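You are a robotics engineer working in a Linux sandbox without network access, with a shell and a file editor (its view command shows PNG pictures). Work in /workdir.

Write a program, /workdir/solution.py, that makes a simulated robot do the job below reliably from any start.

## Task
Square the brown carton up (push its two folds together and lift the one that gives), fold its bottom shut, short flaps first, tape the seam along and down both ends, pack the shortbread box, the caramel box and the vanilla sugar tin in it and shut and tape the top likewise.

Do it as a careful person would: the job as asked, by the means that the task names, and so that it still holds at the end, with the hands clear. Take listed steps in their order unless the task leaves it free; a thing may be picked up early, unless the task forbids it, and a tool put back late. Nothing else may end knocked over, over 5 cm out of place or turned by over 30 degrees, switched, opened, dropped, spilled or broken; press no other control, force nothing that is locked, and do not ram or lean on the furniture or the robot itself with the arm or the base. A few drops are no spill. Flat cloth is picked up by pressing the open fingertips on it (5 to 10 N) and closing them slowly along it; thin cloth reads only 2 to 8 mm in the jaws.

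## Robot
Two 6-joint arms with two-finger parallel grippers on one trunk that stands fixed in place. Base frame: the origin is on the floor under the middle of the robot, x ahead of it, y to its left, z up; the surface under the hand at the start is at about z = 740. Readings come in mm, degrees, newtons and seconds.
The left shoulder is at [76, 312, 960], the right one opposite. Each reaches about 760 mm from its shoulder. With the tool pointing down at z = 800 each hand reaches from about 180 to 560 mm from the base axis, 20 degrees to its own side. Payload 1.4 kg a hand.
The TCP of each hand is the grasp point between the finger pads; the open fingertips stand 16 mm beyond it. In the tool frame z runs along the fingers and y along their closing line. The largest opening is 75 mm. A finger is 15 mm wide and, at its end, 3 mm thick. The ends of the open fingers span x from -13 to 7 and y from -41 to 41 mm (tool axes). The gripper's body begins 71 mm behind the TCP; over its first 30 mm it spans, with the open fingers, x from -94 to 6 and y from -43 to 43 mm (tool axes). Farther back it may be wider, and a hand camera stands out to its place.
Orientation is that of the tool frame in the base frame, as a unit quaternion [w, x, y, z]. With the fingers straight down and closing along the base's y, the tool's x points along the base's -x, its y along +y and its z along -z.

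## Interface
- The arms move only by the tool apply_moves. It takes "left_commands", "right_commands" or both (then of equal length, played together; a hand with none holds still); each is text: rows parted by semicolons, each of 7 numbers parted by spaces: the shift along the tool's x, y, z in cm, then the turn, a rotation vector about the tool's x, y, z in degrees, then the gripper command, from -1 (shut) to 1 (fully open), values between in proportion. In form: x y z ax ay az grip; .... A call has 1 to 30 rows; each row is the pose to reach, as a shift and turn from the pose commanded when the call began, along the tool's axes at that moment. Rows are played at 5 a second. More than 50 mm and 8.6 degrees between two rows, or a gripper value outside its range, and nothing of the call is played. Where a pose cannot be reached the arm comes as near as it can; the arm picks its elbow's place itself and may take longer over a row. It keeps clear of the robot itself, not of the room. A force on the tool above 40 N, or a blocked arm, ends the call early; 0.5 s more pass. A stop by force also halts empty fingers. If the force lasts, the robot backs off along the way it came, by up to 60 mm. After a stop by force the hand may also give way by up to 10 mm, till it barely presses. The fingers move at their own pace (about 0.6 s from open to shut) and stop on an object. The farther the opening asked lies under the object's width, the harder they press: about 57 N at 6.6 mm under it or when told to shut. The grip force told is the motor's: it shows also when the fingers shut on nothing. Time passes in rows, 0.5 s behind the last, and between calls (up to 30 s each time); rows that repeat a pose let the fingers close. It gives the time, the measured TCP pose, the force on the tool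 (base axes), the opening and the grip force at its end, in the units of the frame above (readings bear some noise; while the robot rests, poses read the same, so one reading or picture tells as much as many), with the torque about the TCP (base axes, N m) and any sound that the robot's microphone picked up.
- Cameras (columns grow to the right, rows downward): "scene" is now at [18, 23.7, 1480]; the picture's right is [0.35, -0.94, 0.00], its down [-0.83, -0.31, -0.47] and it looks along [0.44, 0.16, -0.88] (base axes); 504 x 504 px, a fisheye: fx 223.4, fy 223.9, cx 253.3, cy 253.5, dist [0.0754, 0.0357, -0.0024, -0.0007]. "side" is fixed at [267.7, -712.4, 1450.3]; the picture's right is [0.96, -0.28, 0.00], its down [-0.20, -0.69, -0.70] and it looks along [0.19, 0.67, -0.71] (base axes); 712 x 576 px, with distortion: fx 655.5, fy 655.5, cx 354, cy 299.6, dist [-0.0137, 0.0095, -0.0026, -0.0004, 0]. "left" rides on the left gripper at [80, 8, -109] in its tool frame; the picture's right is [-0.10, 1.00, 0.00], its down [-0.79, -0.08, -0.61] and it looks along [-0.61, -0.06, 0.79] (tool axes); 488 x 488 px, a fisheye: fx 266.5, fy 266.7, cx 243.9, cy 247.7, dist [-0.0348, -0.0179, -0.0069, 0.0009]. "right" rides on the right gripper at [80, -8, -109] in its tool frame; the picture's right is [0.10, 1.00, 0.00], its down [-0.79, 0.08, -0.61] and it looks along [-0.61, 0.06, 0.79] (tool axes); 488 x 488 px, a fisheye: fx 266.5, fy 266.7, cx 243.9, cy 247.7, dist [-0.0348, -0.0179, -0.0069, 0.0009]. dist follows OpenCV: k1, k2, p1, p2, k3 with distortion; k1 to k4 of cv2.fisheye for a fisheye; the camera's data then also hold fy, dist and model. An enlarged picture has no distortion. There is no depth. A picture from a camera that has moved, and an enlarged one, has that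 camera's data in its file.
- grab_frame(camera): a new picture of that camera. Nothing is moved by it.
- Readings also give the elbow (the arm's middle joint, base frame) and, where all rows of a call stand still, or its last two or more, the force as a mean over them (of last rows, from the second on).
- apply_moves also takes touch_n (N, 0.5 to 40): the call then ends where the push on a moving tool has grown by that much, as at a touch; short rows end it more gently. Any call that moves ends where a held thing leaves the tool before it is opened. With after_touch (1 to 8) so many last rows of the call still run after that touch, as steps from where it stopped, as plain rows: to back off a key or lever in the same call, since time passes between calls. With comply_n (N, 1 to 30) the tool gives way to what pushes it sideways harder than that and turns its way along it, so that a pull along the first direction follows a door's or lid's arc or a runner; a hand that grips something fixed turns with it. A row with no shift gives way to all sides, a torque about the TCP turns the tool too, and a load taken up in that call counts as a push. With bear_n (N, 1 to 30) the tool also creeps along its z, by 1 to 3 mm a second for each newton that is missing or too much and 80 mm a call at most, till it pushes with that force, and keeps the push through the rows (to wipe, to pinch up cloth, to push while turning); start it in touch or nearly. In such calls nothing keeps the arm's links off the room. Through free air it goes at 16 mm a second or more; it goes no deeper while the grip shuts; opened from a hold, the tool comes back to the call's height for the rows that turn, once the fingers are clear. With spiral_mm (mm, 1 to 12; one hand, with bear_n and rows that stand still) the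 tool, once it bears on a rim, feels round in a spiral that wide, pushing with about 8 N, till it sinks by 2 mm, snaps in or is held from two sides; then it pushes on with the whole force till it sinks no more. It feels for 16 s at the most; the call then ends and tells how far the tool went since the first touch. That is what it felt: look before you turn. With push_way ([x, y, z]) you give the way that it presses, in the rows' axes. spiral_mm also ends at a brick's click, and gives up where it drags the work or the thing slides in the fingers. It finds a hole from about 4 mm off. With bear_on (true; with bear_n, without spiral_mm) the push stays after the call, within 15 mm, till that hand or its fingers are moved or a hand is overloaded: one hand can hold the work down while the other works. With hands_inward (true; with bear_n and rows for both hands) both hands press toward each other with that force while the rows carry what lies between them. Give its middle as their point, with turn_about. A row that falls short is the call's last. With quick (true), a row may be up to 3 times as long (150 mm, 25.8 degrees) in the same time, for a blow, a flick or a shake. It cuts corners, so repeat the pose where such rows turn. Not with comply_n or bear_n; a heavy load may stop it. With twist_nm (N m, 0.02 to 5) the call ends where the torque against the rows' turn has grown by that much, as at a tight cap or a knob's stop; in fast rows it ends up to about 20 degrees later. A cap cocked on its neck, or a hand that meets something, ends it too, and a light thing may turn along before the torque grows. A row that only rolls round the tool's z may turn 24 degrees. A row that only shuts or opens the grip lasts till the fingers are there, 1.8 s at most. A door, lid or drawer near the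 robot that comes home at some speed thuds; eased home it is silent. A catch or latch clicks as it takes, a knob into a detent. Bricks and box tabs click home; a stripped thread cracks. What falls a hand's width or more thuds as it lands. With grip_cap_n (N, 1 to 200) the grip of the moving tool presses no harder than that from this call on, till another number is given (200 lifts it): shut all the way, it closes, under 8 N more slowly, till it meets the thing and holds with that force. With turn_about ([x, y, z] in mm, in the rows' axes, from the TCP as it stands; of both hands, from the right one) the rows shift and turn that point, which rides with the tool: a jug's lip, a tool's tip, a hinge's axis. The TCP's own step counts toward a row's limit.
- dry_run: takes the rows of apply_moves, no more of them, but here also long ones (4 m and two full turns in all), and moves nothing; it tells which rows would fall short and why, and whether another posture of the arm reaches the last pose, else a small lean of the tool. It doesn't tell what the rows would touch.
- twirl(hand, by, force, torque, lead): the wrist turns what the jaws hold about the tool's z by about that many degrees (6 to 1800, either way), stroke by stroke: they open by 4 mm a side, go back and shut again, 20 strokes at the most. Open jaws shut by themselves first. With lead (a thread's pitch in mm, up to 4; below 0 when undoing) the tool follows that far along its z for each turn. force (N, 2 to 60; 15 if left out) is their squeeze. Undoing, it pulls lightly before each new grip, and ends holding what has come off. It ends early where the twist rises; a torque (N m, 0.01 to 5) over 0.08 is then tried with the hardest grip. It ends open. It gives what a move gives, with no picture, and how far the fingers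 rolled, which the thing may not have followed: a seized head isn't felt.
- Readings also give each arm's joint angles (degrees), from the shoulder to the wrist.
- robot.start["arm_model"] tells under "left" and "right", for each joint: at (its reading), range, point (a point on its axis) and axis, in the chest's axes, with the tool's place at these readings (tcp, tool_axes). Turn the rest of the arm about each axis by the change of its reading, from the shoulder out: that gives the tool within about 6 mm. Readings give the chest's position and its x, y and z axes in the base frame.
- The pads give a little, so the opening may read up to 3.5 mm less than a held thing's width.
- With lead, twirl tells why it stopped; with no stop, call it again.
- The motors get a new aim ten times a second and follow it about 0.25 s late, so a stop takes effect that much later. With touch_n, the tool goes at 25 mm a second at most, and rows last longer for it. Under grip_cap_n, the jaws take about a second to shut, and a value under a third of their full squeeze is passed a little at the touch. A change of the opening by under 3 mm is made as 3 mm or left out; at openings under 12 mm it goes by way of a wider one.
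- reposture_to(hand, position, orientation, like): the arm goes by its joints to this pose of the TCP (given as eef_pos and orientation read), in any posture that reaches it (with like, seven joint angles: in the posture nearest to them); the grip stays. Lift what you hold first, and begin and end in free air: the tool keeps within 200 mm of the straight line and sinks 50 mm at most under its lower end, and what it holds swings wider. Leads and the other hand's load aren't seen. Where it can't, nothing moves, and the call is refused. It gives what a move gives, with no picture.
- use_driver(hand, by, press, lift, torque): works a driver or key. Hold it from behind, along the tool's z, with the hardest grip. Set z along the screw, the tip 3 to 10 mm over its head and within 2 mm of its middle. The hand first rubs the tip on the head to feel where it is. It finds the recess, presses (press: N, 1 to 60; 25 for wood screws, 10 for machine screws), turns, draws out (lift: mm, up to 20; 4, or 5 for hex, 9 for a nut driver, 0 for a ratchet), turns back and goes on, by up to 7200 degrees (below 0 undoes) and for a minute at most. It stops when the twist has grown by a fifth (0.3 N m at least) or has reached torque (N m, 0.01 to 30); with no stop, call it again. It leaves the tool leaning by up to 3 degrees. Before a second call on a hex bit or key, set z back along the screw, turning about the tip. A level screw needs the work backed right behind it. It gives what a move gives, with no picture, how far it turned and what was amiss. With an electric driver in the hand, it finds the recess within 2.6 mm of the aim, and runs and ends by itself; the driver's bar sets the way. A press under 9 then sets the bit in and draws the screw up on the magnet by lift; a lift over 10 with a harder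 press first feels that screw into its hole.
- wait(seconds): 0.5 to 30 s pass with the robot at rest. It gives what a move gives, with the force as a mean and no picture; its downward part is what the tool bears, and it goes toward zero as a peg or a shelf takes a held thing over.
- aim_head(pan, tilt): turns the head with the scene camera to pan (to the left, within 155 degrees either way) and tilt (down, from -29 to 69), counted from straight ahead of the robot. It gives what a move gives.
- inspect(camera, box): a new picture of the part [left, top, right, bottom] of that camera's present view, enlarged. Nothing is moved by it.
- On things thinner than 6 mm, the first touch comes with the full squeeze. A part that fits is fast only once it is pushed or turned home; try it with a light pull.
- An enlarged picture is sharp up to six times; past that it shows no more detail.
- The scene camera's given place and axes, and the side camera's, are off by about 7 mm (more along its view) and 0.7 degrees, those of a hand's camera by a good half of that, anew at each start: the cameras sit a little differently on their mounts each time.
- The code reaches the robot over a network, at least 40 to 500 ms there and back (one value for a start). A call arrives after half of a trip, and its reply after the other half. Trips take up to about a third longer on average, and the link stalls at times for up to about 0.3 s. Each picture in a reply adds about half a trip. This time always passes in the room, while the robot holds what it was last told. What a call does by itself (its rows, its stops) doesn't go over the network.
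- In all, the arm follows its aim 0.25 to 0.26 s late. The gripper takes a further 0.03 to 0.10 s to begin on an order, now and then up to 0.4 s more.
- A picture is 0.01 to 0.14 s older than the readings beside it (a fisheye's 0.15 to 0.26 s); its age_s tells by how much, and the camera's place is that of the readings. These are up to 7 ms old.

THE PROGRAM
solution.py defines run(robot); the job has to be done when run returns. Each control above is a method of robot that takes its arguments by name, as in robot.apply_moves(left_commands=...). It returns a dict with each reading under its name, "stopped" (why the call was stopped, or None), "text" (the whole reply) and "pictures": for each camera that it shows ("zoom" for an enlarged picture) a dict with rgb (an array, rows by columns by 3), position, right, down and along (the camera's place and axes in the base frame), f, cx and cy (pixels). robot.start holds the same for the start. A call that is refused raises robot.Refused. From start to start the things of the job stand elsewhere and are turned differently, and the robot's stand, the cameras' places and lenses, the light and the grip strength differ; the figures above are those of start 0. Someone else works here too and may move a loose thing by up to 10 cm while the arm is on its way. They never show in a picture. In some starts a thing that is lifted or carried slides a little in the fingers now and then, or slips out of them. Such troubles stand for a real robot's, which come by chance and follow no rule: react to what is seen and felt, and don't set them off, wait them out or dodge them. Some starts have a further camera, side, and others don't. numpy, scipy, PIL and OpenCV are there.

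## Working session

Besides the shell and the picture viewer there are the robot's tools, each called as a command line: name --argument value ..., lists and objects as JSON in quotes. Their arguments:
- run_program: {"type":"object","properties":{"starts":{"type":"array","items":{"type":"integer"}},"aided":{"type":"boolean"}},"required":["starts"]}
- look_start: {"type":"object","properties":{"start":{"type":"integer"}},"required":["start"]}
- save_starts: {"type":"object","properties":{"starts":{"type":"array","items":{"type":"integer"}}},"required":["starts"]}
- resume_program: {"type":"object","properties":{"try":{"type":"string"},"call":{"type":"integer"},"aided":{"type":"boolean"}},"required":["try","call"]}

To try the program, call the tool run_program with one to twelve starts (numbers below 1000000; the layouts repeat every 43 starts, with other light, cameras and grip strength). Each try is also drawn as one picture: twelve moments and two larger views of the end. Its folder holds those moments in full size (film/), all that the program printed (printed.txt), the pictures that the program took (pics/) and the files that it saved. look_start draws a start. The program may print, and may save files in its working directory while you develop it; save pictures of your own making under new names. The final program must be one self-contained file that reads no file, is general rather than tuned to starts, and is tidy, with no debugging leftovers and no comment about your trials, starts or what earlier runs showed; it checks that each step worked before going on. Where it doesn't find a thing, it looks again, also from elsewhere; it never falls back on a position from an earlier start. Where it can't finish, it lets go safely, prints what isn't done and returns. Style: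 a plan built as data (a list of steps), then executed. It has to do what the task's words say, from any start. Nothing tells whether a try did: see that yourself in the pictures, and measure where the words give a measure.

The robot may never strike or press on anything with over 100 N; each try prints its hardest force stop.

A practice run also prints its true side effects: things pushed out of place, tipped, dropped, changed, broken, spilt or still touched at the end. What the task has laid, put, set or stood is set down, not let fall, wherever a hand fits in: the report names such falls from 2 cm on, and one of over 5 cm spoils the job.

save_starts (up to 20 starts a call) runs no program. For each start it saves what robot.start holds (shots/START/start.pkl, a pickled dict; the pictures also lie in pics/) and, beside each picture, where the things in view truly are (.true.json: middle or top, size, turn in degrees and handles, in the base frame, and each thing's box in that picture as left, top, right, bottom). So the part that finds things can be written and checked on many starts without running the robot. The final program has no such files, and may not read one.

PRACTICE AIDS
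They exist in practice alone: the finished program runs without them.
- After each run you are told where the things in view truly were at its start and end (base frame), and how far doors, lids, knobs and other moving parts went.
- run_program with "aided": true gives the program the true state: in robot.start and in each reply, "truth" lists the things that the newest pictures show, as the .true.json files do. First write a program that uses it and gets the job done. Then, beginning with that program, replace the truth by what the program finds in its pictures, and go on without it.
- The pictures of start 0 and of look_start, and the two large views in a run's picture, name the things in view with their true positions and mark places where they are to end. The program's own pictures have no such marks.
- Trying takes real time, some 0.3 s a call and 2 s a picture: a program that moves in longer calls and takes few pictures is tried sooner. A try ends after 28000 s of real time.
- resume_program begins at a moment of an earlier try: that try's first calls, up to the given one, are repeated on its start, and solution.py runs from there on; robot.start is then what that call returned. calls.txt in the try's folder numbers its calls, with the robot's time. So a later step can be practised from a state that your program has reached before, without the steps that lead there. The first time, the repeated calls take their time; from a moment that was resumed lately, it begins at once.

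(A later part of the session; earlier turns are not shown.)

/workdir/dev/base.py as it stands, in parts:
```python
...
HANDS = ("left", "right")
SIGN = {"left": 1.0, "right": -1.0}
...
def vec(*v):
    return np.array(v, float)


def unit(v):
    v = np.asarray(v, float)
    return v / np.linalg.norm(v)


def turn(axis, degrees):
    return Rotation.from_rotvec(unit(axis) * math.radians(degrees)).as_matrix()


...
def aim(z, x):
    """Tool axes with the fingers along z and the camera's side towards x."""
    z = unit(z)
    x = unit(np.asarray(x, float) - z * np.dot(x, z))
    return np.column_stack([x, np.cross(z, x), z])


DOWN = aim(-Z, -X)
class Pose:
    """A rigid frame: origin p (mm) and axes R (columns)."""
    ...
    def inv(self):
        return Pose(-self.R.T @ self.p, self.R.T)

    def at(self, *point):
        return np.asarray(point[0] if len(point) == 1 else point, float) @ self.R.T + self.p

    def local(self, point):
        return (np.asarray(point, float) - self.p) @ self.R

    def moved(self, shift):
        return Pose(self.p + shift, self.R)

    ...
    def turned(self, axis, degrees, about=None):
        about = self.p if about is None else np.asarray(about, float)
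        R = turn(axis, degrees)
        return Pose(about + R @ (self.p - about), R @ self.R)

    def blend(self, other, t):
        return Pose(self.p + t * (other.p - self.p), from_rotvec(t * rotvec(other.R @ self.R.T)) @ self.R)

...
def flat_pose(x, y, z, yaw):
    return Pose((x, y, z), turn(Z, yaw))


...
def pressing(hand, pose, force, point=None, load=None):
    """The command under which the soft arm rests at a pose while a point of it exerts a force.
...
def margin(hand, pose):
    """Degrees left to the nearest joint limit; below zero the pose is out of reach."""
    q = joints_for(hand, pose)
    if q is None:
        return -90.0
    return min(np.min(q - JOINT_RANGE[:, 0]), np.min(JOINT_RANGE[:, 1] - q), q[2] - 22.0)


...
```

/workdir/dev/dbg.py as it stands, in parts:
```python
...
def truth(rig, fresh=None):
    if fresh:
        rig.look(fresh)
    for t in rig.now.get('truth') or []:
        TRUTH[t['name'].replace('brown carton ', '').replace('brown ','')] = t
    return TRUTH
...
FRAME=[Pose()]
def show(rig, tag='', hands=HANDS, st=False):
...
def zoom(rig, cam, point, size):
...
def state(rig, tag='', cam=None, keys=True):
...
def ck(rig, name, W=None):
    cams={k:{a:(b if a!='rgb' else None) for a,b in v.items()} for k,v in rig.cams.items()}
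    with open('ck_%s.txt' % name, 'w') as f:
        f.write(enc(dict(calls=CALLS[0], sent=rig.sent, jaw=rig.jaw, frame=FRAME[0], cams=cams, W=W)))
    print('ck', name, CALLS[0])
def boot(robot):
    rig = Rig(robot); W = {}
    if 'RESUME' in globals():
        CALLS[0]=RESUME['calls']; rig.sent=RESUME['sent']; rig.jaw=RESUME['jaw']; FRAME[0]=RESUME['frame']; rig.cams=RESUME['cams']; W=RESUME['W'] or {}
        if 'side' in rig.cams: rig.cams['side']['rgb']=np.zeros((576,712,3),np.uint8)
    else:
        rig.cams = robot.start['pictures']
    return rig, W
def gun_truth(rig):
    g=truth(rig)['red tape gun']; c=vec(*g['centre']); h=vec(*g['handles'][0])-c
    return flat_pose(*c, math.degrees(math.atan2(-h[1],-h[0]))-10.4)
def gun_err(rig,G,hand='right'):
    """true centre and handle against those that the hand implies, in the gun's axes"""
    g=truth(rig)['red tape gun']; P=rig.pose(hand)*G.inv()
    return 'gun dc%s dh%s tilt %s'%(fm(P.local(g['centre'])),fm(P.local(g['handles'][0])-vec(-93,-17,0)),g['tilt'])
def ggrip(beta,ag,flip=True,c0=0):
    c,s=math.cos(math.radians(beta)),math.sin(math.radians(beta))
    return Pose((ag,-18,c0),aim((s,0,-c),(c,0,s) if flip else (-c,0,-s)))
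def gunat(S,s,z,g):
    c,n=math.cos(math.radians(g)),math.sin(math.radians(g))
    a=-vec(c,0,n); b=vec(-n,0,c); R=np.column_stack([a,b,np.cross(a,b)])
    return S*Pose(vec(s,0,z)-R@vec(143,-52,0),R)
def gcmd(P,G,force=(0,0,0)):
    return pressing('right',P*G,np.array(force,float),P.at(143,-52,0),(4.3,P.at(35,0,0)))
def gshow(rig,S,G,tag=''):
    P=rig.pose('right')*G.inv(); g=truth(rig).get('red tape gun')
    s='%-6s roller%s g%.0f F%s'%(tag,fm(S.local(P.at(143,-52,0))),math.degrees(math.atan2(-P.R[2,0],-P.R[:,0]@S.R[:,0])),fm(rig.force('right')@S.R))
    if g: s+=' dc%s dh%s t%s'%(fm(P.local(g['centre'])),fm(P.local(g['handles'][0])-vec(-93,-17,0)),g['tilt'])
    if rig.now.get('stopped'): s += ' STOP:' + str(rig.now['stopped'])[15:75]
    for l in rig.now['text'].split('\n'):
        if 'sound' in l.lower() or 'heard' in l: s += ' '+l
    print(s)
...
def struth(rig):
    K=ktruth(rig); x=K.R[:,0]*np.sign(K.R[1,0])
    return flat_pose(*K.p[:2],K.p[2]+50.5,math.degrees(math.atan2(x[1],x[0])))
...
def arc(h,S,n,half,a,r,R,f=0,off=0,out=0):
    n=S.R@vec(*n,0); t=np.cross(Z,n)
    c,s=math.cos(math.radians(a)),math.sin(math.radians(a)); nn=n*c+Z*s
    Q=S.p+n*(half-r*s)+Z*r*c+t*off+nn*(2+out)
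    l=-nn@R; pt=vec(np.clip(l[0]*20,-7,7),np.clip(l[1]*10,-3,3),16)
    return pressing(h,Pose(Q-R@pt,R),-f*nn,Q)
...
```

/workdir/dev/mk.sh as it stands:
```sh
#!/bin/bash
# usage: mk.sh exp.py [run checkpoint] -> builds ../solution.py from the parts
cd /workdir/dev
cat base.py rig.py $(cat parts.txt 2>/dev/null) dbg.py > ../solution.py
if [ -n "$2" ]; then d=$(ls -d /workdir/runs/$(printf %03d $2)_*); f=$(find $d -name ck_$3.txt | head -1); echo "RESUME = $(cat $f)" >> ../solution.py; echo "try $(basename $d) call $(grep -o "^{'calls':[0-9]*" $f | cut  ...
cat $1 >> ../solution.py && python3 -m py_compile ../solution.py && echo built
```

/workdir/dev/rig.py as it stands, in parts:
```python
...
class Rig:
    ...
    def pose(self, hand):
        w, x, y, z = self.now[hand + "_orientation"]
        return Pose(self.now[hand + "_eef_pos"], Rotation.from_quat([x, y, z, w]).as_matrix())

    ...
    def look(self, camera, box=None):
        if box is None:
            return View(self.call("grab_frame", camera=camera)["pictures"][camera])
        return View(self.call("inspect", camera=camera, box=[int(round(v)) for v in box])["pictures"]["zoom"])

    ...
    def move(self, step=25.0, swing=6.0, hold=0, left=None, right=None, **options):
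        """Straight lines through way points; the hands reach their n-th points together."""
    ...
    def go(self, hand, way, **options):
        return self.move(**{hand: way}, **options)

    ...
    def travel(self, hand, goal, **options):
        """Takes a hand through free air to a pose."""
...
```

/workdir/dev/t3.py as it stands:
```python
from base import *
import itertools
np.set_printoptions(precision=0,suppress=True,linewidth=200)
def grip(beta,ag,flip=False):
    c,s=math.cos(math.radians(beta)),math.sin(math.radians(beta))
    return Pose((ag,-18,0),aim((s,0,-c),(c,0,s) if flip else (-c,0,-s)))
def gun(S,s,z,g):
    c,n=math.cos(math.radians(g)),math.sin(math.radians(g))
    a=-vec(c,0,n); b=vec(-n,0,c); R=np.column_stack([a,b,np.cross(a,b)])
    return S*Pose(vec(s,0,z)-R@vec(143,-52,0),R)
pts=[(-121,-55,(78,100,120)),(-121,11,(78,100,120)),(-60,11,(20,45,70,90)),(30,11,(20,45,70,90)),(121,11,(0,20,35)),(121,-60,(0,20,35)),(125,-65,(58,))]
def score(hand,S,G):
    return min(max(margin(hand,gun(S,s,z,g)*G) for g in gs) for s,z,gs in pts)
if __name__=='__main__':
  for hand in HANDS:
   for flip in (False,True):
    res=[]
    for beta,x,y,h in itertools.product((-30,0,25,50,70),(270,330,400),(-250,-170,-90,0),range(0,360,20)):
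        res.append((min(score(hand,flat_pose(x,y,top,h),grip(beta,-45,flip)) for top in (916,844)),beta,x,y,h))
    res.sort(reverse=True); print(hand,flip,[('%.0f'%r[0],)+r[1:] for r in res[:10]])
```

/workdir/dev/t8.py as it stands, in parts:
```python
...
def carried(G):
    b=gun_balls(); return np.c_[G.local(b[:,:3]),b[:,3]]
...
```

View /tmp/a.png

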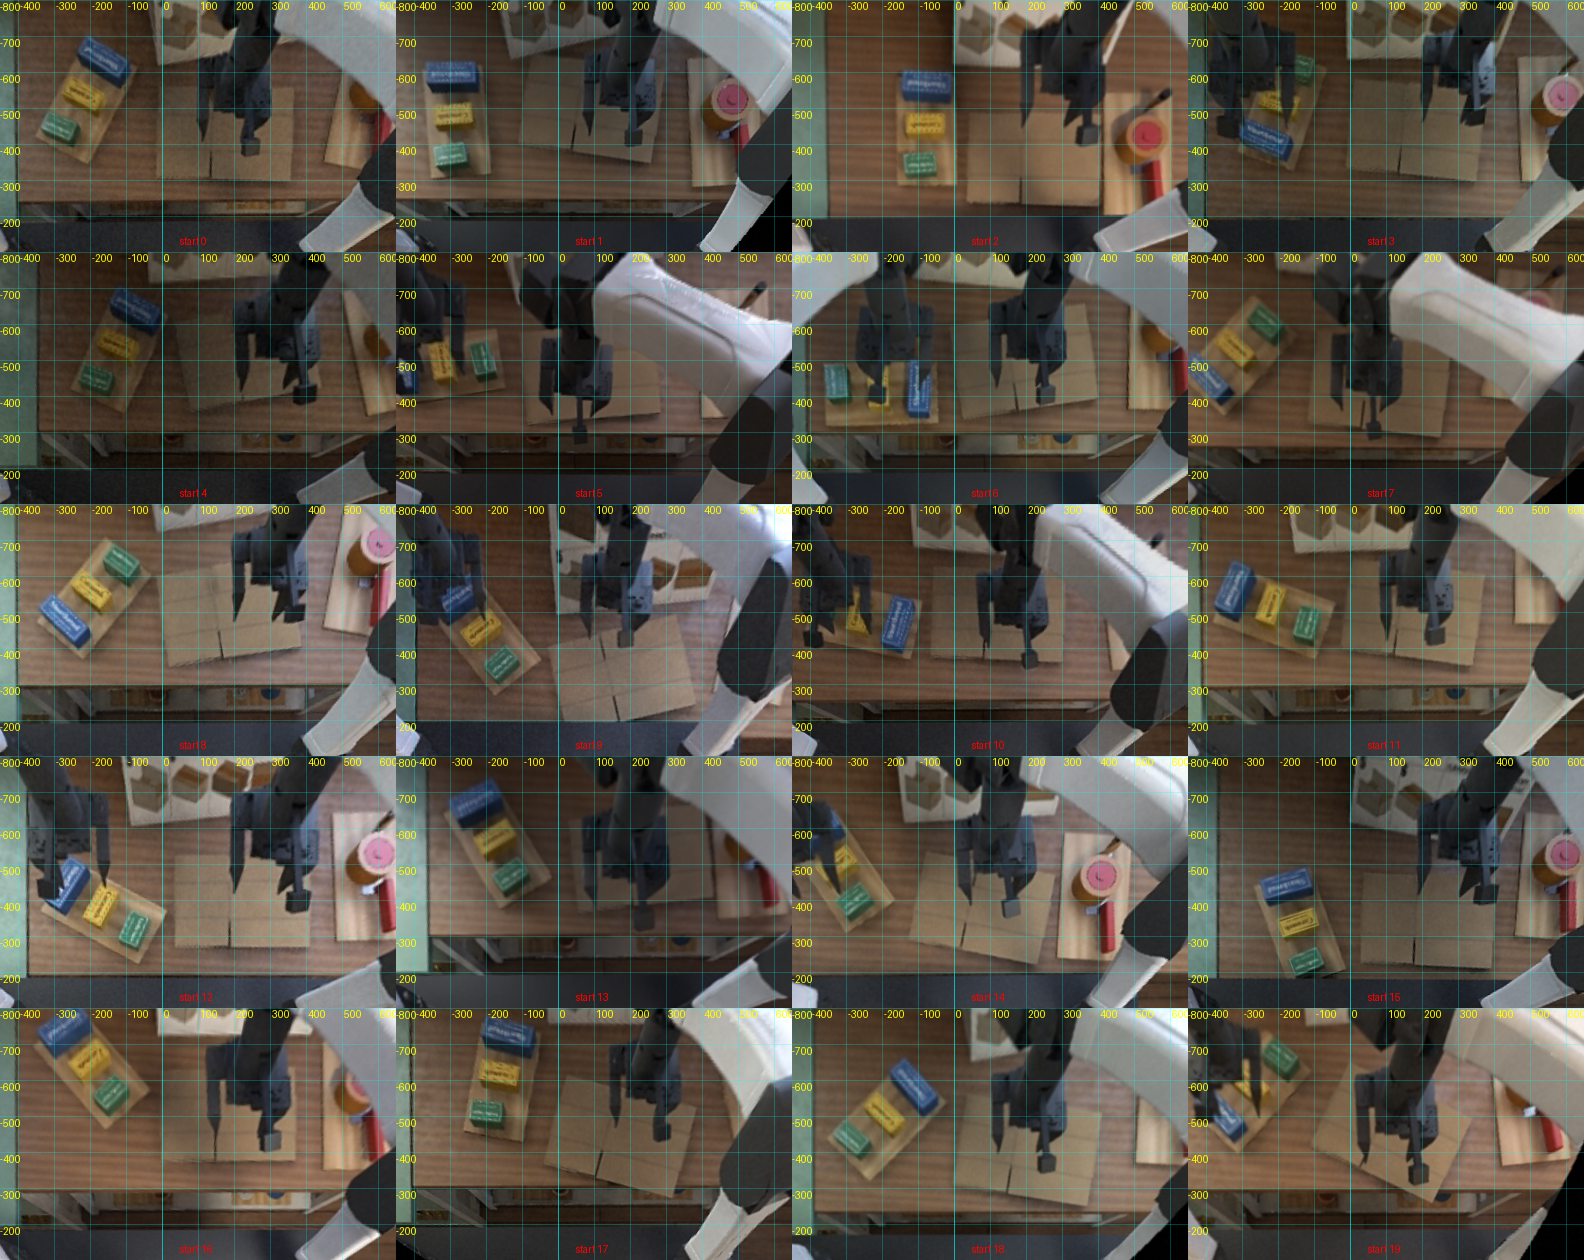

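```bash
cd /workdir/dev; cat >> dbg.py <<'E'
def gun_balls(G):
    b=np.array([(a,-18,0,17) for a in range(-140,-10,25)]+[(43+32*math.cos(t),6+32*math.sin(t),c,24) for t in np.arange(8)*math.pi/4 for c in(-8,8)]+[(a,bb,c,14) for a,bb in((100,-35),(125,-35),(140,-49)) for c in(-16,16)],float)
    return np.c_[G.local(b[:,:3]),b[:,3]]
E
cat > e.py <<'E'
def run(robot):
    rig,W=boot(robot); S=W['S']; rig.boxes['carton']=(S.moved(-50*Z),vec(112,79,110))
    def nip(S,h,out,f=0):
        n=S.R[:,0]*SIGN[h]; R=turn(Y,-15)@turn(np.cross(Z,n),60)@aim(-Z,n)
        return arc(h,S,(SIGN[h],0),112,0,-100,R,f,out=out)
    S2=flat_pose(440,-110,916.5,112)
    print([round(margin(h,nip(s,h,0))) for s in (S,S2) for h in HANDS])
    for h in HANDS: rig.travel(h,nip(S,h,30))
    rig.move(**{h:nip(S,h,-3,4) for h in HANDS},step=8)
    rig.move(**{h:[nip(S.blend(S2,t),h,-3,4) for t in (.25,.5,.75,1)] for h in HANDS},step=10)
    rig.move(**{h:nip(S2,h,30) for h in HANDS},step=8)
    rig.boxes['carton']=(S2.moved(-50*Z),vec(112,79,110))
    rig.travel('left',Pose((300,260,1000),DOWN))
    rig.travel('right',Pose((250,-520,950),DOWN))
    rig.look('scene'); S=struth(rig); print(S,S.yaw); state(rig)
    P=flat_pose(395,-393,778,1); G=ggrip(15,-55,False)
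    rig.grip(55,'right',rows=1)
    rig.travel('right',(P*G).moved(80*Z))
    rig.go('right',P*G,step=15); rig.grip(0,'right',rows=5)
    P2=P.turned(Z,55,P.at(43,6,0)).moved(vec(-10,-15,0))
    rig.go('right',[(P.blend(P2,t)*G).moved(30*Z) for t in (0,.5,1)]+[P2*G],step=12)
    rig.grip(55,'right'); rig.go('right',(P2*G).moved(80*Z)); rig.look('scene')
    P=gun_truth(rig); G=ggrip(15,-48); print(P,P.yaw,margin('right',P*G))
    rig.boxes['gun']=(P,vec(155,62,29))
    rig.travel('right',(P*G).moved(70*Z)); del rig.boxes['gun']
    rig.go('right',P*G,step=15); rig.grip(0,'right',rows=5); print(gun_err(rig,G))
    rig.carried['right']=gun_balls(G)
    rig.go('right',gcmd(P.moved(80*Z),G),step=15); print(gun_err(rig,G))
    rig.travel('right',gcmd(gunat(S,-160,-45,85),G)); rig.look('scene'); gshow(rig,S,G,'pre'); state(rig)
    ck(rig,'gun',dict(S=S,G=G,P=P))
    zoom(rig,'side',S.at(-100,0,0),400)
E
./mk.sh e.py 36 longs; python3 - <<'E'
from base import *
from t3 import grip,gun
S=flat_pose(440,-110,916.5,112); G=grip(15,-48,True)
print(margin('right',gun(S,-160,-45,85)*G), margin('right',flat_pose(395,-393,778,1).turned(Z,55,(438,-386,778))*G))
E
```

```text
try 036_start14 call 95
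built
52.593017624181186 33.60749973384159
```

resume_program --try "036_start14" --call 95 --aided true

```text
start 14: the program ran to its end; ended at 273 s after 24 calls; force stops 0; side effects: parcel gun is still touched; picture: runs/039_start14/film.png
truly, at the start (base frame, mm): brown carton middle [395.0, -8.0, 742.0], turned -102.0 degrees; shortbread box middle [574.0, 362.0, 769.0], turned 119.0 degrees; brown carton inside top [352.0, 1.0, 818.0], turned -102.0 degrees; caramel box middle [483.0, 309.0, 766.0], turned 123.0 degrees; vanilla sugar tin middle [387.0, 264.0, 768.0], turned 127.0 degrees; brown carton back bottom flap middle [277.0, -137.0, 751.0], turned to 0.0 degrees (shut 90.0, open 0.0); brown carton front bottom flap middle [308.0, 10.0, 742.0], turned to 0.0 degrees (shut 90.0, open 0.0); brown carton left bottom flap middle [320.0, 44.0, 748.0], turned to 0.0 degrees (shut 90.0, open 0.0); brown carton back wall middle [364.0, -155.0, 751.0], turned to 178.0 degrees (shut 90.0, open 0.0); brown carton left wall middle [403.0, 26.0, 748.0], turned to 2.0 degrees (shut 90.0, open 0.0); brown carton back top flap middle [451.0, -173.0, 751.0], turned to 0.0 degrees (shut 90.0, open 0.0); sweets board middle [483.0, 309.0, 744.0], turned 123.0 degrees; brown carton front top flap middle [482.0, -27.0, 742.0], turned to 0.0 degrees (shut 90.0, open 0.0); brown carton left top flap middle [486.0, 8.0, 748.0], turned to 0.0 degrees (shut 90.0, open 0.0); red tape gun middle [395.0, -393.0, 778.0], turned 1.0 degrees; tape board middle [407.0, -396.0, 744.0], turned -94.0 degrees
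truly, at the end (base frame, mm): brown carton middle [285.0, -150.0, 866.0], turned -69.0 degrees; shortbread box middle [574.0, 362.0, 769.0], turned 119.0 degrees; brown carton inside top [357.0, -123.0, 911.0], turned -69.0 degrees; caramel box middle [483.0, 309.0, 766.0], turned 123.0 degrees; vanilla sugar tin middle [387.0, 264.0, 768.0], turned 127.0 degrees; red tape gun middle [431.0, -313.0, 1008.0], turned -126.0 degrees; brown carton right bottom flap middle [386.0, -194.0, 914.0], turned to 89.4 degrees (shut 90.0, open 0.0); brown carton right wall middle [398.0, -230.0, 866.0], turned to 87.4 degrees (shut 90.0, open 0.0); brown carton back bottom flap middle [405.0, -111.0, 943.0], turned to 46.8 degrees (shut 90.0, open 0.0); brown carton front bottom flap middle [311.0, -140.0, 943.0], turned to 47.1 degrees (shut 90.0, open 0.0); brown carton back wall middle [431.0, -102.0, 866.0], turned to 92.6 degrees (shut 90.0, open 0.0); brown carton right top flap middle [397.0, -229.0, 782.0], turned to 1.5 degrees (shut 90.0, open 0.0); brown carton left bottom flap middle [331.0, -57.0, 914.0], turned to 88.7 degrees (shut 90.0, open 0.0); brown carton left wall middle [319.0, -21.0, 866.0], turned to 87.4 degrees (shut 90.0, open 0.0); tape board middle [407.0, -396.0, 744.0], turned -94.0 degrees; sweets board middle [483.0, 309.0, 744.0], turned 123.0 degrees
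truly, parts that move: brown carton back bottom flap turns from 90 (shut) to 0 (open) degrees: 0 at the start, 0 to 46.9 on the way, 46.8 at the end; brown carton front bottom flap turns from 90 (shut) to 0 (open) degrees: 0 at the start, 0 to 47.3 on the way, 47.1 at the end; brown carton left bottom flap turns from 90 (shut) to 0 (open) degrees: 0 at the start, 0 to 88.7 on the way, 88.7 at the end; brown carton back wall turns from 90 (shut) to 0 (open) degrees: 178 at the start, 92.5 to 178 on the way, 92.6 at the end; brown carton left wall turns from 90 (shut) to 0 (open) degrees: 2 at the start, 2 to 87.5 on the way, 87.4 at the end; brown carton back top flap turns from 90 (shut) to 0 (open) degrees: 0 at the start, -1.1 to 0 on the way, -1 at the end; brown carton front top flap turns from 90 (shut) to 0 (open) degrees: 0 at the start, 0 to 1.9 on the way, 1.3 at the end; brown carton left top flap turns from 90 (shut) to 0 (open) degrees: 0 at the start, 0 to 0 on the way, 0 at the end
[29, 30, 32, 0]
[358.5 -125.5 916.5 | x -0.35 0.94 0.00 | z 0.00 0.00 1.00] 110.70611239741494
 <> c(285 -150 866) y-69 t90 bb=47 fb=47 lb=89 rb=89 rt=2 lw=87 
[411.0 -430.0 778.0 | x 0.54 0.84 0.00 | z 0.00 0.00 1.00] 57.35097634278764 36.235666419751894
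gun dc(2 7 -1) dh(2 3 -3) tilt 2
gun dc(-0 6 -3) dh(0 3 -5) tilt 3
pre    roller(-161 1 -45) g85 F(-0 -2 -4) dc(10 -1 -1) dh(10 -2 -13) t82
 <> c(285 -150 866) y-69 t90 bb=47 fb=47 lb=89 rb=89 rt=2 lw=87 
ck gun 118
```

```bash
cd /workdir/dev; Z=1 ./sheet.py last : 2 700
```

```text
/workdir/runs/039_start14 1 (700, 567)
```

View /tmp/a.png

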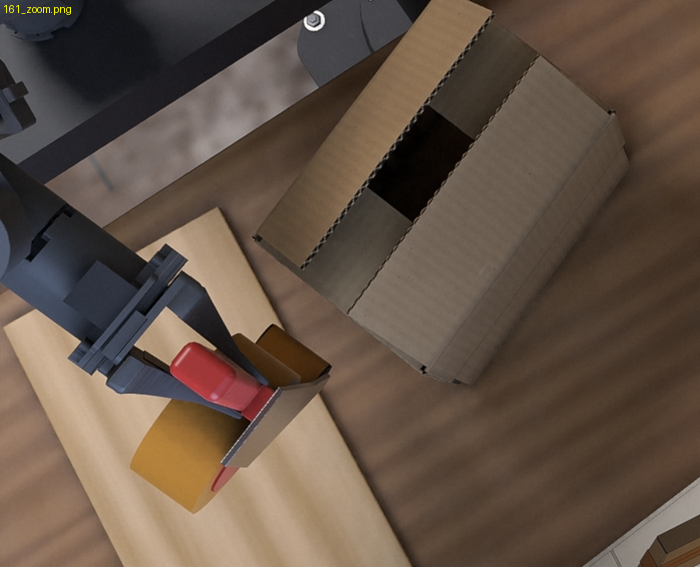

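```bash
cd /workdir/dev; cat >> dbg.py <<'E'
def holdp(S,s,z,f,pitch=60):
    R=S.R@turn(Y,90-pitch)@aim(-Z,X)
    return pressing('left',Pose(S.at(s,0,z)-R@vec(5,0,16),R),-f*Z)
E
cat > e.py <<'E'
def run(robot):
    rig,W=boot(robot); S,G=W['S'],W['G']; rig.boxes['carton']=(S.moved(-50*Z),vec(112,79,110)); rig.carried['right']=gun_balls(G); e=S.R[:,0]
    FRAME[0]=S
    rig.look('scene')
    rig.grip(56,'left',rows=1); print(margin('left',holdp(S,60,75,0)))
    rig.travel('left',holdp(S,60,75,0))
    for z,f,o in ((45,0,56),(25,8,44),(8,15,30),(4,18,24)):
        rig.jaw['left']=o/37.5-1; rig.go('left',holdp(S,60,z,f),step=6); show(rig,'hold',['left'],st=True)
    ck(rig,'held',W)
    def go(s,z,g,fz=0,fx=0,**k):
        rig.go('right',gcmd(gunat(S,s,z,g),G,-fz*Z+fx*e),**k); gshow(rig,S,G,'%d,%d'%(s,z))
    go(-140,-45,85,step=8)
    go(-124,-45,85,0,4,step=4,hold=2); state(rig)
    zoom(rig,'side',S.at(-100,0,-20),250)
    go(-124,-20,85,0,4,step=5)
    go(-124,0,85,0,4,step=5)
    go(-118,14,80,2,2,step=5)
    go(-100,15,75,6,1,step=5); state(rig)
    go(-60,15,75,8,2,step=6)
    go(-20,15,75,8,2,step=6); state(rig)
    zoom(rig,'side',S.at(-80,0,-20),250)
    ck(rig,'begun',W)
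E
./mk.sh e.py 39 gun
```

```text
try 039_start14 call 118
built
```

resume_program --try "039_start14" --call 118 --aided true

```text
start 14: the program ran to its end; ended at 304 s after 17 calls; force stops 0; side effects: parcel back bottom is still touched; parcel front bottom is still touched; parcel gun is still touched; picture: runs/040_start14/film.png
truly, at the start (base frame, mm): brown carton middle [395.0, -8.0, 742.0], turned -102.0 degrees; shortbread box middle [574.0, 362.0, 769.0], turned 119.0 degrees; brown carton inside top [352.0, 1.0, 818.0], turned -102.0 degrees; caramel box middle [483.0, 309.0, 766.0], turned 123.0 degrees; vanilla sugar tin middle [387.0, 264.0, 768.0], turned 127.0 degrees; brown carton back bottom flap middle [277.0, -137.0, 751.0], turned to 0.0 degrees (shut 90.0, open 0.0); brown carton front bottom flap middle [308.0, 10.0, 742.0], turned to 0.0 degrees (shut 90.0, open 0.0); brown carton left bottom flap middle [320.0, 44.0, 748.0], turned to 0.0 degrees (shut 90.0, open 0.0); brown carton back wall middle [364.0, -155.0, 751.0], turned to 178.0 degrees (shut 90.0, open 0.0); brown carton left wall middle [403.0, 26.0, 748.0], turned to 2.0 degrees (shut 90.0, open 0.0); brown carton back top flap middle [451.0, -173.0, 751.0], turned to 0.0 degrees (shut 90.0, open 0.0); sweets board middle [483.0, 309.0, 744.0], turned 123.0 degrees; brown carton front top flap middle [482.0, -27.0, 742.0], turned to 0.0 degrees (shut 90.0, open 0.0); brown carton left top flap middle [486.0, 8.0, 748.0], turned to 0.0 degrees (shut 90.0, open 0.0); red tape gun middle [395.0, -393.0, 778.0], turned 1.0 degrees; tape board middle [407.0, -396.0, 744.0], turned -94.0 degrees
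truly, at the end (base frame, mm): brown carton middle [275.0, -139.0, 866.0], turned -74.0 degrees; shortbread box middle [574.0, 362.0, 769.0], turned 119.0 degrees; brown carton inside top [348.0, -118.0, 911.0], turned -74.0 degrees; caramel box middle [483.0, 309.0, 766.0], turned 123.0 degrees; vanilla sugar tin middle [387.0, 264.0, 768.0], turned 127.0 degrees; brown carton left bottom flap middle [328.0, -51.0, 913.0], turned to 90.2 degrees (shut 90.0, open 0.0); red tape gun middle [360.0, -218.0, 1038.0], turned -104.0 degrees; brown carton front bottom flap middle [311.0, -129.0, 918.0], turned to 89.0 degrees (shut 90.0, open 0.0); brown carton left wall middle [319.0, -13.0, 866.0], turned to 87.5 degrees (shut 90.0, open 0.0); brown carton back bottom flap middle [387.0, -113.0, 917.0], turned to 90.3 degrees (shut 90.0, open 0.0); brown carton back wall middle [424.0, -103.0, 866.0], turned to 92.5 degrees (shut 90.0, open 0.0); brown carton right bottom flap middle [371.0, -191.0, 913.0], turned to 90.0 degrees (shut 90.0, open 0.0); brown carton left top flap middle [319.0, -13.0, 781.0], turned to 0.0 degrees (shut 90.0, open 0.0); brown carton front top flap middle [275.0, -139.0, 778.0], turned to 1.1 degrees (shut 90.0, open 0.0); brown carton back top flap middle [424.0, -103.0, 778.0], turned to -0.0 degrees (shut 90.0, open 0.0); brown carton right wall middle [380.0, -229.0, 866.0], turned to 87.5 degrees (shut 90.0, open 0.0)
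truly, parts that move: brown carton back bottom flap turns from 90 (shut) to 0 (open) degrees: 0 at the start, 0 to 90.3 on the way, 90.3 at the end; brown carton front bottom flap turns from 90 (shut) to 0 (open) degrees: 0 at the start, 0 to 89.1 on the way, 89 at the end; brown carton left bottom flap turns from 90 (shut) to 0 (open) degrees: 0 at the start, 0 to 90.2 on the way, 90.2 at the end; brown carton back wall turns from 90 (shut) to 0 (open) degrees: 178 at the start, 92.5 to 178 on the way, 92.5 at the end; brown carton left wall turns from 90 (shut) to 0 (open) degrees: 2 at the start, 2 to 87.5 on the way, 87.5 at the end; brown carton back top flap turns from 90 (shut) to 0 (open) degrees: 0 at the start, -1.1 to 0.5 on the way, -0 at the end; brown carton front top flap turns from 90 (shut) to 0 (open) degrees: 0 at the start, 0 to 1.9 on the way, 1.1 at the end; brown carton left top flap turns from 90 (shut) to 0 (open) degrees: 0 at the start, 0 to 0 on the way, 0 at the end
31.63264192272007
hold    L(53 -1 50) d(-2 -0 3) F(-1 1 1) o56.2 <> c(3 77 -50) y-69 t90 bb=52 fb=49 lb=89 rb=89 ft=1 lw=87 
hold    L(57 3 25) d(-24 -4 32) F(-0 -0 4) dr(-1 8 -0) o44.0 <> c(3 75 -50) y-69 t90 bb=75 fb=69 lb=89 rb=89 lw=87 
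hold    L(59 5 6) d(-48 -9 55) F(2 1 15) dr(-3 14 -1) o29.7 <> c(4 75 -50) y-69 t90 bb=90 fb=88 lb=90 rb=90 lw=87 
hold    L(61 4 5) d(-59 -13 68) F(-1 -0 20) dr(-4 17 -1) o24.0 <> c(5 76 -50) y-69 t90 bb=90 fb=89 lb=90 rb=90 ft=1 lw=87 
ck held 125
-140,-45 roller(-143 -2 -43) g85 F(-1 -0 -3) dc(10 -0 -0) dh(11 -1 -12) t83
-124,-45 roller(-115 1 -44) g87 F(-3 -1 -4) dc(10 4 0) dh(11 1 -12) t83
 <> c(5 76 -50) y-69 t90 bb=90 fb=89 lb=90 rb=90 ft=1 lw=87 
-124,-20 roller(-115 3 -25) g87 F(-2 -1 -4) dc(10 3 -0) dh(11 2 -12) t82
-124,0 roller(-115 4 -5) g87 F(-2 1 -6) dc(10 3 -1) dh(10 1 -12) t82
-118,14 roller(-114 11 -3) g81 F(-3 -1 -2) dc(9 2 0) dh(11 -1 -12) t80
-100,15 roller(-109 40 -23) g74 F(-3 1 -5) dc(8 3 -1) dh(9 -2 -13) t74
 <> c(5 76 -50) y-69 t90 bb=90 fb=89 lb=90 rb=90 ft=1 lw=87 
-60,15 roller(-102 48 -24) g69 F(-7 1 -3) dc(6 6 -1) dh(8 -1 -12) t74
-20,15 roller(-93 63 -25) g64 F(-9 0 -3) dc(5 7 -1) dh(7 -1 -12) t73
 <> c(17 83 -50) y-74 t90 bb=90 fb=89 lb=90 rb=90 ft=1 lw=88 
ck begun 135
```

```bash
cd /workdir/dev; Z=1 ./sheet.py last : 2 700
```

```text
/workdir/runs/040_start14 2 (1400, 567)
```

View /tmp/a.png

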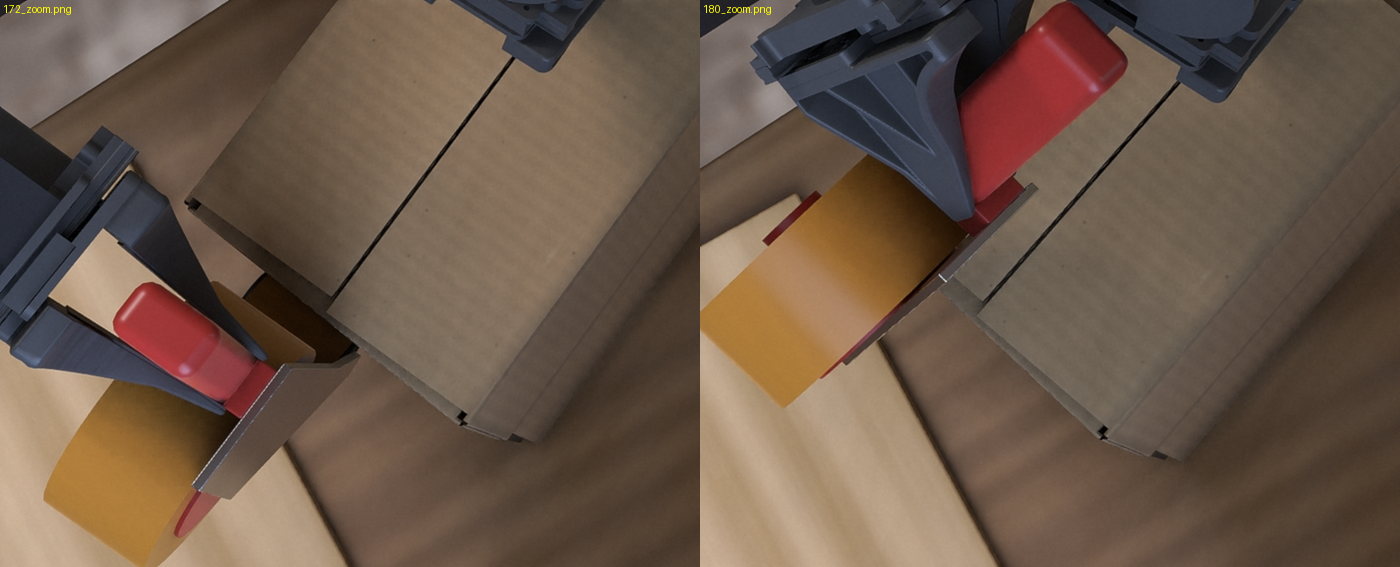

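```bash
cd /workdir/dev; cat > e.py <<'E'
def run(robot):
    rig,W=boot(robot); S,G=W['S'],W['G']; rig.carried['right']=gun_balls(G); e=S.R[:,0]
    G=Pose((-8,-3,0))*G; W['G']=G
    rig.look('scene')
    def go(s,z,g,fz=0,fx=0,**k):
        rig.go('right',gcmd(gunat(S,s,z,g),G,-fz*Z+fx*e),**k); gshow(rig,S,G,'%d,%d'%(s,z))
    go(-140,-50,85,step=8)
    go(-121,-50,85,0,5,step=4,hold=2)
    go(-121,-20,85,0,5,step=5)
    go(-121,5,85,0,3,step=5)
    go(-121,22,85,0,0,step=5)
    zoom(rig,'side',S.at(-100,0,-20),250)
    go(-100,22,80,0,1,step=5)
    go(-90,16,75,5,1,step=5)
    go(-60,15,75,8,2,step=6)
    go(-20,15,75,8,2,step=6); state(rig)
    zoom(rig,'side',S.at(-80,0,-20),250)
    ck(rig,'begun',W)
E
./mk.sh e.py 40 held
```

```text
try 040_start14 call 125
built
```

resume_program --try "040_start14" --call 125 --aided true

```text
start 14: the program ran to its end; ended at 310 s after 12 calls; force stops 0; side effects: parcel back bottom is still touched; parcel gun is still touched; picture: runs/041_start14/film.png
truly, at the start (base frame, mm): brown carton middle [395.0, -8.0, 742.0], turned -102.0 degrees; shortbread box middle [574.0, 362.0, 769.0], turned 119.0 degrees; brown carton inside top [352.0, 1.0, 818.0], turned -102.0 degrees; caramel box middle [483.0, 309.0, 766.0], turned 123.0 degrees; vanilla sugar tin middle [387.0, 264.0, 768.0], turned 127.0 degrees; brown carton back bottom flap middle [277.0, -137.0, 751.0], turned to 0.0 degrees (shut 90.0, open 0.0); brown carton front bottom flap middle [308.0, 10.0, 742.0], turned to 0.0 degrees (shut 90.0, open 0.0); brown carton left bottom flap middle [320.0, 44.0, 748.0], turned to 0.0 degrees (shut 90.0, open 0.0); brown carton back wall middle [364.0, -155.0, 751.0], turned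 to 178.0 degrees (shut 90.0, open 0.0); brown carton left wall middle [403.0, 26.0, 748.0], turned to 2.0 degrees (shut 90.0, open 0.0); brown carton back top flap middle [451.0, -173.0, 751.0], turned to 0.0 degrees (shut 90.0, open 0.0); sweets board middle [483.0, 309.0, 744.0], turned 123.0 degrees; brown carton front top flap middle [482.0, -27.0, 742.0], turned to 0.0 degrees (shut 90.0, open 0.0); brown carton left top flap middle [486.0, 8.0, 748.0], turned to 0.0 degrees (shut 90.0, open 0.0); red tape gun middle [395.0, -393.0, 778.0], turned 1.0 degrees; tape board middle [407.0, -396.0, 744.0], turned -94.0 degrees
truly, at the end (base frame, mm): brown carton middle [286.0, -148.0, 866.0], turned -69.0 degrees; shortbread box middle [574.0, 362.0, 769.0], turned 119.0 degrees; brown carton inside top [358.0, -121.0, 911.0], turned -69.0 degrees; caramel box middle [483.0, 309.0, 766.0], turned 123.0 degrees; vanilla sugar tin middle [387.0, 264.0, 768.0], turned 127.0 degrees; brown carton left bottom flap middle [332.0, -56.0, 913.0], turned to 90.2 degrees (shut 90.0, open 0.0); red tape gun middle [369.0, -153.0, 1081.0], turned -90.0 degrees; brown carton front bottom flap middle [322.0, -135.0, 917.0], turned to 90.3 degrees (shut 90.0, open 0.0); brown carton left wall middle [320.0, -19.0, 866.0], turned to 87.4 degrees (shut 90.0, open 0.0); brown carton back bottom flap middle [396.0, -114.0, 917.0], turned to 90.3 degrees (shut 90.0, open 0.0); brown carton back wall middle [432.0, -100.0, 866.0], turned to 92.6 degrees (shut 90.0, open 0.0); brown carton right bottom flap middle [386.0, -193.0, 913.0], turned to 90.0 degrees (shut 90.0, open 0.0); brown carton left top flap middle [320.0, -19.0, 781.0], turned to 0.0 degrees (shut 90.0, open 0.0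); brown carton front top flap middle [287.0, -148.0, 778.0], turned to 1.1 degrees (shut 90.0, open 0.0); brown carton back top flap middle [432.0, -100.0, 778.0], turned to -0.0 degrees (shut 90.0, open 0.0); brown carton right wall middle [398.0, -229.0, 866.0], turned to 87.4 degrees (shut 90.0, open 0.0)
truly, parts that move: brown carton back bottom flap turns from 90 (shut) to 0 (open) degrees: 0 at the start, 0 to 90.3 on the way, 90.3 at the end; brown carton front bottom flap turns from 90 (shut) to 0 (open) degrees: 0 at the start, 0 to 90.3 on the way, 90.3 at the end; brown carton left bottom flap turns from 90 (shut) to 0 (open) degrees: 0 at the start, 0 to 90.2 on the way, 90.2 at the end; brown carton back wall turns from 90 (shut) to 0 (open) degrees: 178 at the start, 92.6 to 178 on the way, 92.6 at the end; brown carton left wall turns from 90 (shut) to 0 (open) degrees: 2 at the start, 2 to 87.4 on the way, 87.4 at the end; brown carton back top flap turns from 90 (shut) to 0 (open) degrees: 0 at the start, -1 to 0.5 on the way, -0 at the end; brown carton front top flap turns from 90 (shut) to 0 (open) degrees: 0 at the start, 0 to 1.3 on the way, 1.1 at the end; brown carton left top flap turns from 90 (shut) to 0 (open) degrees: 0 at the start, 0 to 0 on the way, 0 at the end
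-140,-50 roller(-144 -4 -45) g84 F(0 -0 -3) dc(2 -4 -1) dh(2 -5 -12) t83
-121,-50 roller(-117 -0 -48) g86 F(-5 -1 -4) dc(3 1 -0) dh(3 -1 -12) t83
-121,-20 roller(-117 4 -25) g86 F(-6 1 -6) dc(2 2 -0) dh(3 -2 -12) t82
-121,5 roller(-115 -2 8) g86 F(-4 0 -2) dc(2 0 -0) dh(3 -2 -12) t83
-121,22 roller(-121 -3 24) g85 F(0 1 -6) dc(2 -4 -1) dh(3 -6 -12) t83
-100,22 roller(-90 -2 24) g82 F(-1 -0 -4) dc(3 -1 0) dh(4 -5 -11) t83
-90,16 roller(-80 3 13) g77 F(-1 -0 2) dc(0 0 0) dh(1 -5 -12) t83
-60,15 roller(-50 2 11) g77 F(-1 1 4) dc(-1 4 -1) dh(1 -4 -12) t83
-20,15 roller(-7 4 10) g77 F(-1 1 2) dc(-2 6 -1) dh(-0 -3 -11) t83
 <> c(5 76 -50) y-69 t90 bb=90 fb=90 lb=90 rb=90 ft=1 lw=87 
ck begun 137
```

```bash
cd /workdir/dev; Z=1 ./sheet.py last : 2 700
```

```text
/workdir/runs/041_start14 2 (1400, 567)
```

View /tmp/a.png

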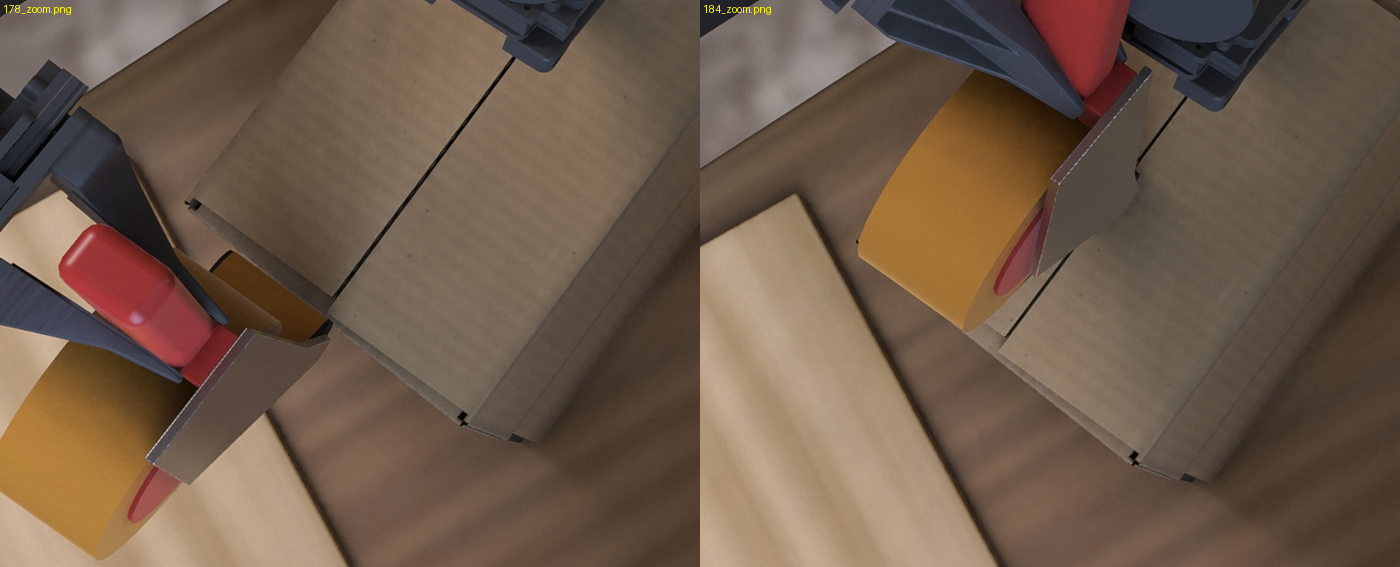

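```bash
cd /workdir/dev; cat >> dbg.py <<'E'
def regrip(rig,G):
    g=truth(rig)['red tape gun']; P=rig.pose('right')*G.inv()
    c=P.local(g['centre']); h=P.local(g['handles'][0])-c
    R=Rotation.align_vectors([unit(h)],[unit((-93,-17,0))])[0].as_matrix()
    return Pose(c,R).inv()*G
E
cat > e.py <<'E'
def run(robot):
    rig,W=boot(robot); S,G=W['S'],W['G']; rig.carried['right']=gun_balls(G); e=S.R[:,0]
    rig.look('scene')
    def go(s,z,g,fz=0,fx=0,**k):
        rig.go('right',gcmd(gunat(S,s,z,g),G,-fz*Z+fx*e),**k); gshow(rig,S,G,'%d,%d'%(s,z))
    go(-140,-50,85,step=8)
    G=regrip(rig,G); W['G']=G
    go(-140,-50,110,step=8)
    for g,f in ((110,5),(130,5)):
        go(-140,-55,g,step=8)
        go(-123,-55,g,0,f,step=4,hold=2)
        go(-123,-10,g,0,f,step=5)
        go(-170,0,g,step=8)
        zoom(rig,'side',S.at(-110,0,-20),200)
    print(list(truth(rig)))
    go(-140,30,80); go(-95,30,65); go(-95,15,65,14,step=5,hold=2); go(-50,15,65,16,2,step=5)
    zoom(rig,'side',S.at(-80,0,-20),200)
    rig.go('left',[holdp(S,60,20,0),holdp(S,90,90,0)],step=10); rig.travel('left',Pose((350,380,950),DOWN)); rig.look('scene'); state(rig)
    ck(rig,'solo',W)
    for s,g in ((-15,45),(20,30),(55,15)):
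        go(s,15,g,16,2,step=5)
    zoom(rig,'side',S.at(-30,0,0),300); state(rig)
    print(rig.now['text'][:300])
E
./mk.sh e.py 40 held
```

```text
try 040_start14 call 125
built
```

resume_program --try "040_start14" --call 125 --aided true

```text
start 14: the program ran to its end; ended at 351 s after 25 calls; force stops 0; side effects: parcel gun is still touched; picture: runs/042_start14/film.png
truly, at the start (base frame, mm): brown carton middle [395.0, -8.0, 742.0], turned -102.0 degrees; shortbread box middle [574.0, 362.0, 769.0], turned 119.0 degrees; brown carton inside top [352.0, 1.0, 818.0], turned -102.0 degrees; caramel box middle [483.0, 309.0, 766.0], turned 123.0 degrees; vanilla sugar tin middle [387.0, 264.0, 768.0], turned 127.0 degrees; brown carton back bottom flap middle [277.0, -137.0, 751.0], turned to 0.0 degrees (shut 90.0, open 0.0); brown carton front bottom flap middle [308.0, 10.0, 742.0], turned to 0.0 degrees (shut 90.0, open 0.0); brown carton left bottom flap middle [320.0, 44.0, 748.0], turned to 0.0 degrees (shut 90.0, open 0.0); brown carton back wall middle [364.0, -155.0, 751.0], turned to 178.0 degrees (shut 90.0, open 0.0); brown carton left wall middle [403.0, 26.0, 748.0], turned to 2.0 degrees (shut 90.0, open 0.0); brown carton back top flap middle [451.0, -173.0, 751.0], turned to 0.0 degrees (shut 90.0, open 0.0); sweets board middle [483.0, 309.0, 744.0], turned 123.0 degrees; brown carton front top flap middle [482.0, -27.0, 742.0], turned to 0.0 degrees (shut 90.0, open 0.0); brown carton left top flap middle [486.0, 8.0, 748.0], turned to 0.0 degrees (shut 90.0, open 0.0); red tape gun middle [395.0, -393.0, 778.0], turned 1.0 degrees; tape board middle [407.0, -396.0, 744.0], turned -94.0 degrees
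truly, at the end (base frame, mm): brown carton middle [232.0, 145.0, 866.0], turned -57.0 degrees; shortbread box middle [574.0, 362.0, 769.0], turned 119.0 degrees; brown carton inside top [296.0, 187.0, 911.0], turned -57.0 degrees; caramel box middle [483.0, 309.0, 766.0], turned 123.0 degrees; vanilla sugar tin middle [387.0, 264.0, 768.0], turned 127.0 degrees; red tape gun middle [293.0, 67.0, 981.0], turned -64.0 degrees; brown carton front bottom flap middle [262.0, 165.0, 928.0], turned to 73.1 degrees (shut 90.0, open 0.0); brown carton right bottom flap middle [339.0, 123.0, 913.0], turned to 89.6 degrees (shut 90.0, open 0.0); brown carton back bottom flap middle [339.0, 206.0, 940.0], turned to 52.9 degrees (shut 90.0, open 0.0); brown carton right wall middle [359.0, 90.0, 866.0], turned to 87.4 degrees (shut 90.0, open 0.0); brown carton left bottom flap middle [257.0, 245.0, 914.0], turned to 89.4 degrees (shut 90.0, open 0.0); brown carton left wall middle [237.0, 278.0, 866.0], turned to 87.4 degrees (shut 90.0, open 0.0); brown carton back wall middle [364.0, 223.0, 866.0], turned to 92.6 degrees (shut 90.0, open 0.0); brown carton front top flap middle [232.0, 145.0, 778.0], turned to 0.6 degrees (shut 90.0, open 0.0); brown carton right top flap middle [358.0, 91.0, 781.0], turned to 1.3 degrees (shut 90.0, open 0.0); brown carton left top flap middle [237.0, 278.0, 781.0], turned to 0.0 degrees (shut 90.0, open 0.0)
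truly, parts that move: brown carton back bottom flap turns from 90 (shut) to 0 (open) degrees: 0 at the start, 0 to 90.3 on the way, 52.9 at the end; brown carton front bottom flap turns from 90 (shut) to 0 (open) degrees: 0 at the start, 0 to 89.2 on the way, 73.1 at the end; brown carton left bottom flap turns from 90 (shut) to 0 (open) degrees: 0 at the start, 0 to 90.2 on the way, 89.4 at the end; brown carton back wall turns from 90 (shut) to 0 (open) degrees: 178 at the start, 92.5 to 178 on the way, 92.6 at the end; brown carton left wall turns from 90 (shut) to 0 (open) degrees: 2 at the start, 2 to 87.5 on the way, 87.4 at the end; brown carton back top flap turns from 90 (shut) to 0 (open) degrees: 0 at the start, -0.3 to 0.3 on the way, 0.3 at the end; brown carton front top flap turns from 90 (shut) to 0 (open) degrees: 0 at the start, 0 to 1.3 on the way, 0.6 at the end; brown carton left top flap turns from 90 (shut) to 0 (open) degrees: 0 at the start, 0 to 0 on the way, 0 at the end
-140,-50 roller(-142 -1 -48) g85 F(-1 -1 -3) dc(11 -0 -1) dh(11 -1 -12) t83
-140,-50 roller(-138 4 -53) g110 F(-1 -1 -4) dc(-4 5 -5) dh(-4 7 -4) t90
-140,-55 roller(-141 0 -55) g110 F(1 1 -3) dc(-4 5 -4) dh(-5 6 -3) t91
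-123,-55 roller(-113 7 -55) g113 F(-4 1 -4) dc(-7 9 -5) dh(-8 10 -2) t90 heard: rip
-123,-10 roller(-113 6 -14) g113 F(-5 0 -5) dc(-7 10 -5) dh(-7 11 -2) t90 heard: rip
-170,0 roller(-166 2 -1) g111 F(1 -1 -5) dc(-5 4 -6) dh(-6 6 -3) t91
-140,-55 roller(-139 2 -54) g131 F(-0 0 -2) dc(-10 8 -9) dh(-10 11 -5) t91
-123,-55 roller(-107 10 -49) g134 F(-4 -0 -4) dc(-14 11 -9) dh(-15 13 -4) t90 heard: snap, rip
-123,-10 roller(-107 9 -7) g134 F(-3 -0 -4) dc(-13 11 -9) dh(-14 14 -3) t90 heard: rip
-170,0 roller(-166 2 2) g131 F(-0 -0 -4) dc(-9 7 -11) dh(-10 11 -6) t91
['carton', 'shortbread box', 'inside', 'caramel box', 'vanilla sugar tin', 'left bottom flap', 'red tape gun', 'front bottom flap', 'left wall', 'back bottom flap', 'back wall', 'right bottom flap', 'left top flap', 'right wall', 'front top flap', 'back top flap']
-140,30 roller(-141 -2 30) g80 F(-1 -1 -5) dc(2 -1 0) dh(1 -2 -0) t89
-95,30 roller(-94 -1 34) g66 F(-1 0 -3) dc(0 -2 1) dh(0 -8 1) t89
-95,15 roller(-126 87 -53) g60 F(-4 0 -1) dc(-5 5 0) dh(-4 -2 0) t71 heard: snap
-50,15 roller(-119 102 -51) g53 F(-9 1 -1) dc(-5 8 1) dh(-4 -1 -0) t70
 <> c(102 56 -50) y-74 t90 bb=53 fb=53 lb=90 rb=90 rt=1 lw=87 
ck solo 146
-15,15 roller(20 25 -57) g52 F(-3 3 -4) dc(-4 6 -1) dh(-2 -4 2) t82
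20,15  roller(95 -8 -63) g48 F(-1 1 -4) dc(-4 3 -1) dh(-1 -7 2) t88
55,15  roller(119 -15 -68) g38 F(-4 1 -0) dc(-5 1 -2) dh(-3 -10 2) t93
 <> c(298 23 -50) y-57 t90 bb=53 fb=73 lb=89 rb=90 rt=1 lw=87 
2.97 times; it has an f, cx and cy of its own
```

```bash
cd /workdir/dev; Z=1 ./sheet.py last : 2 700
```

```text
/workdir/runs/042_start14 4 (1400, 1134)
```

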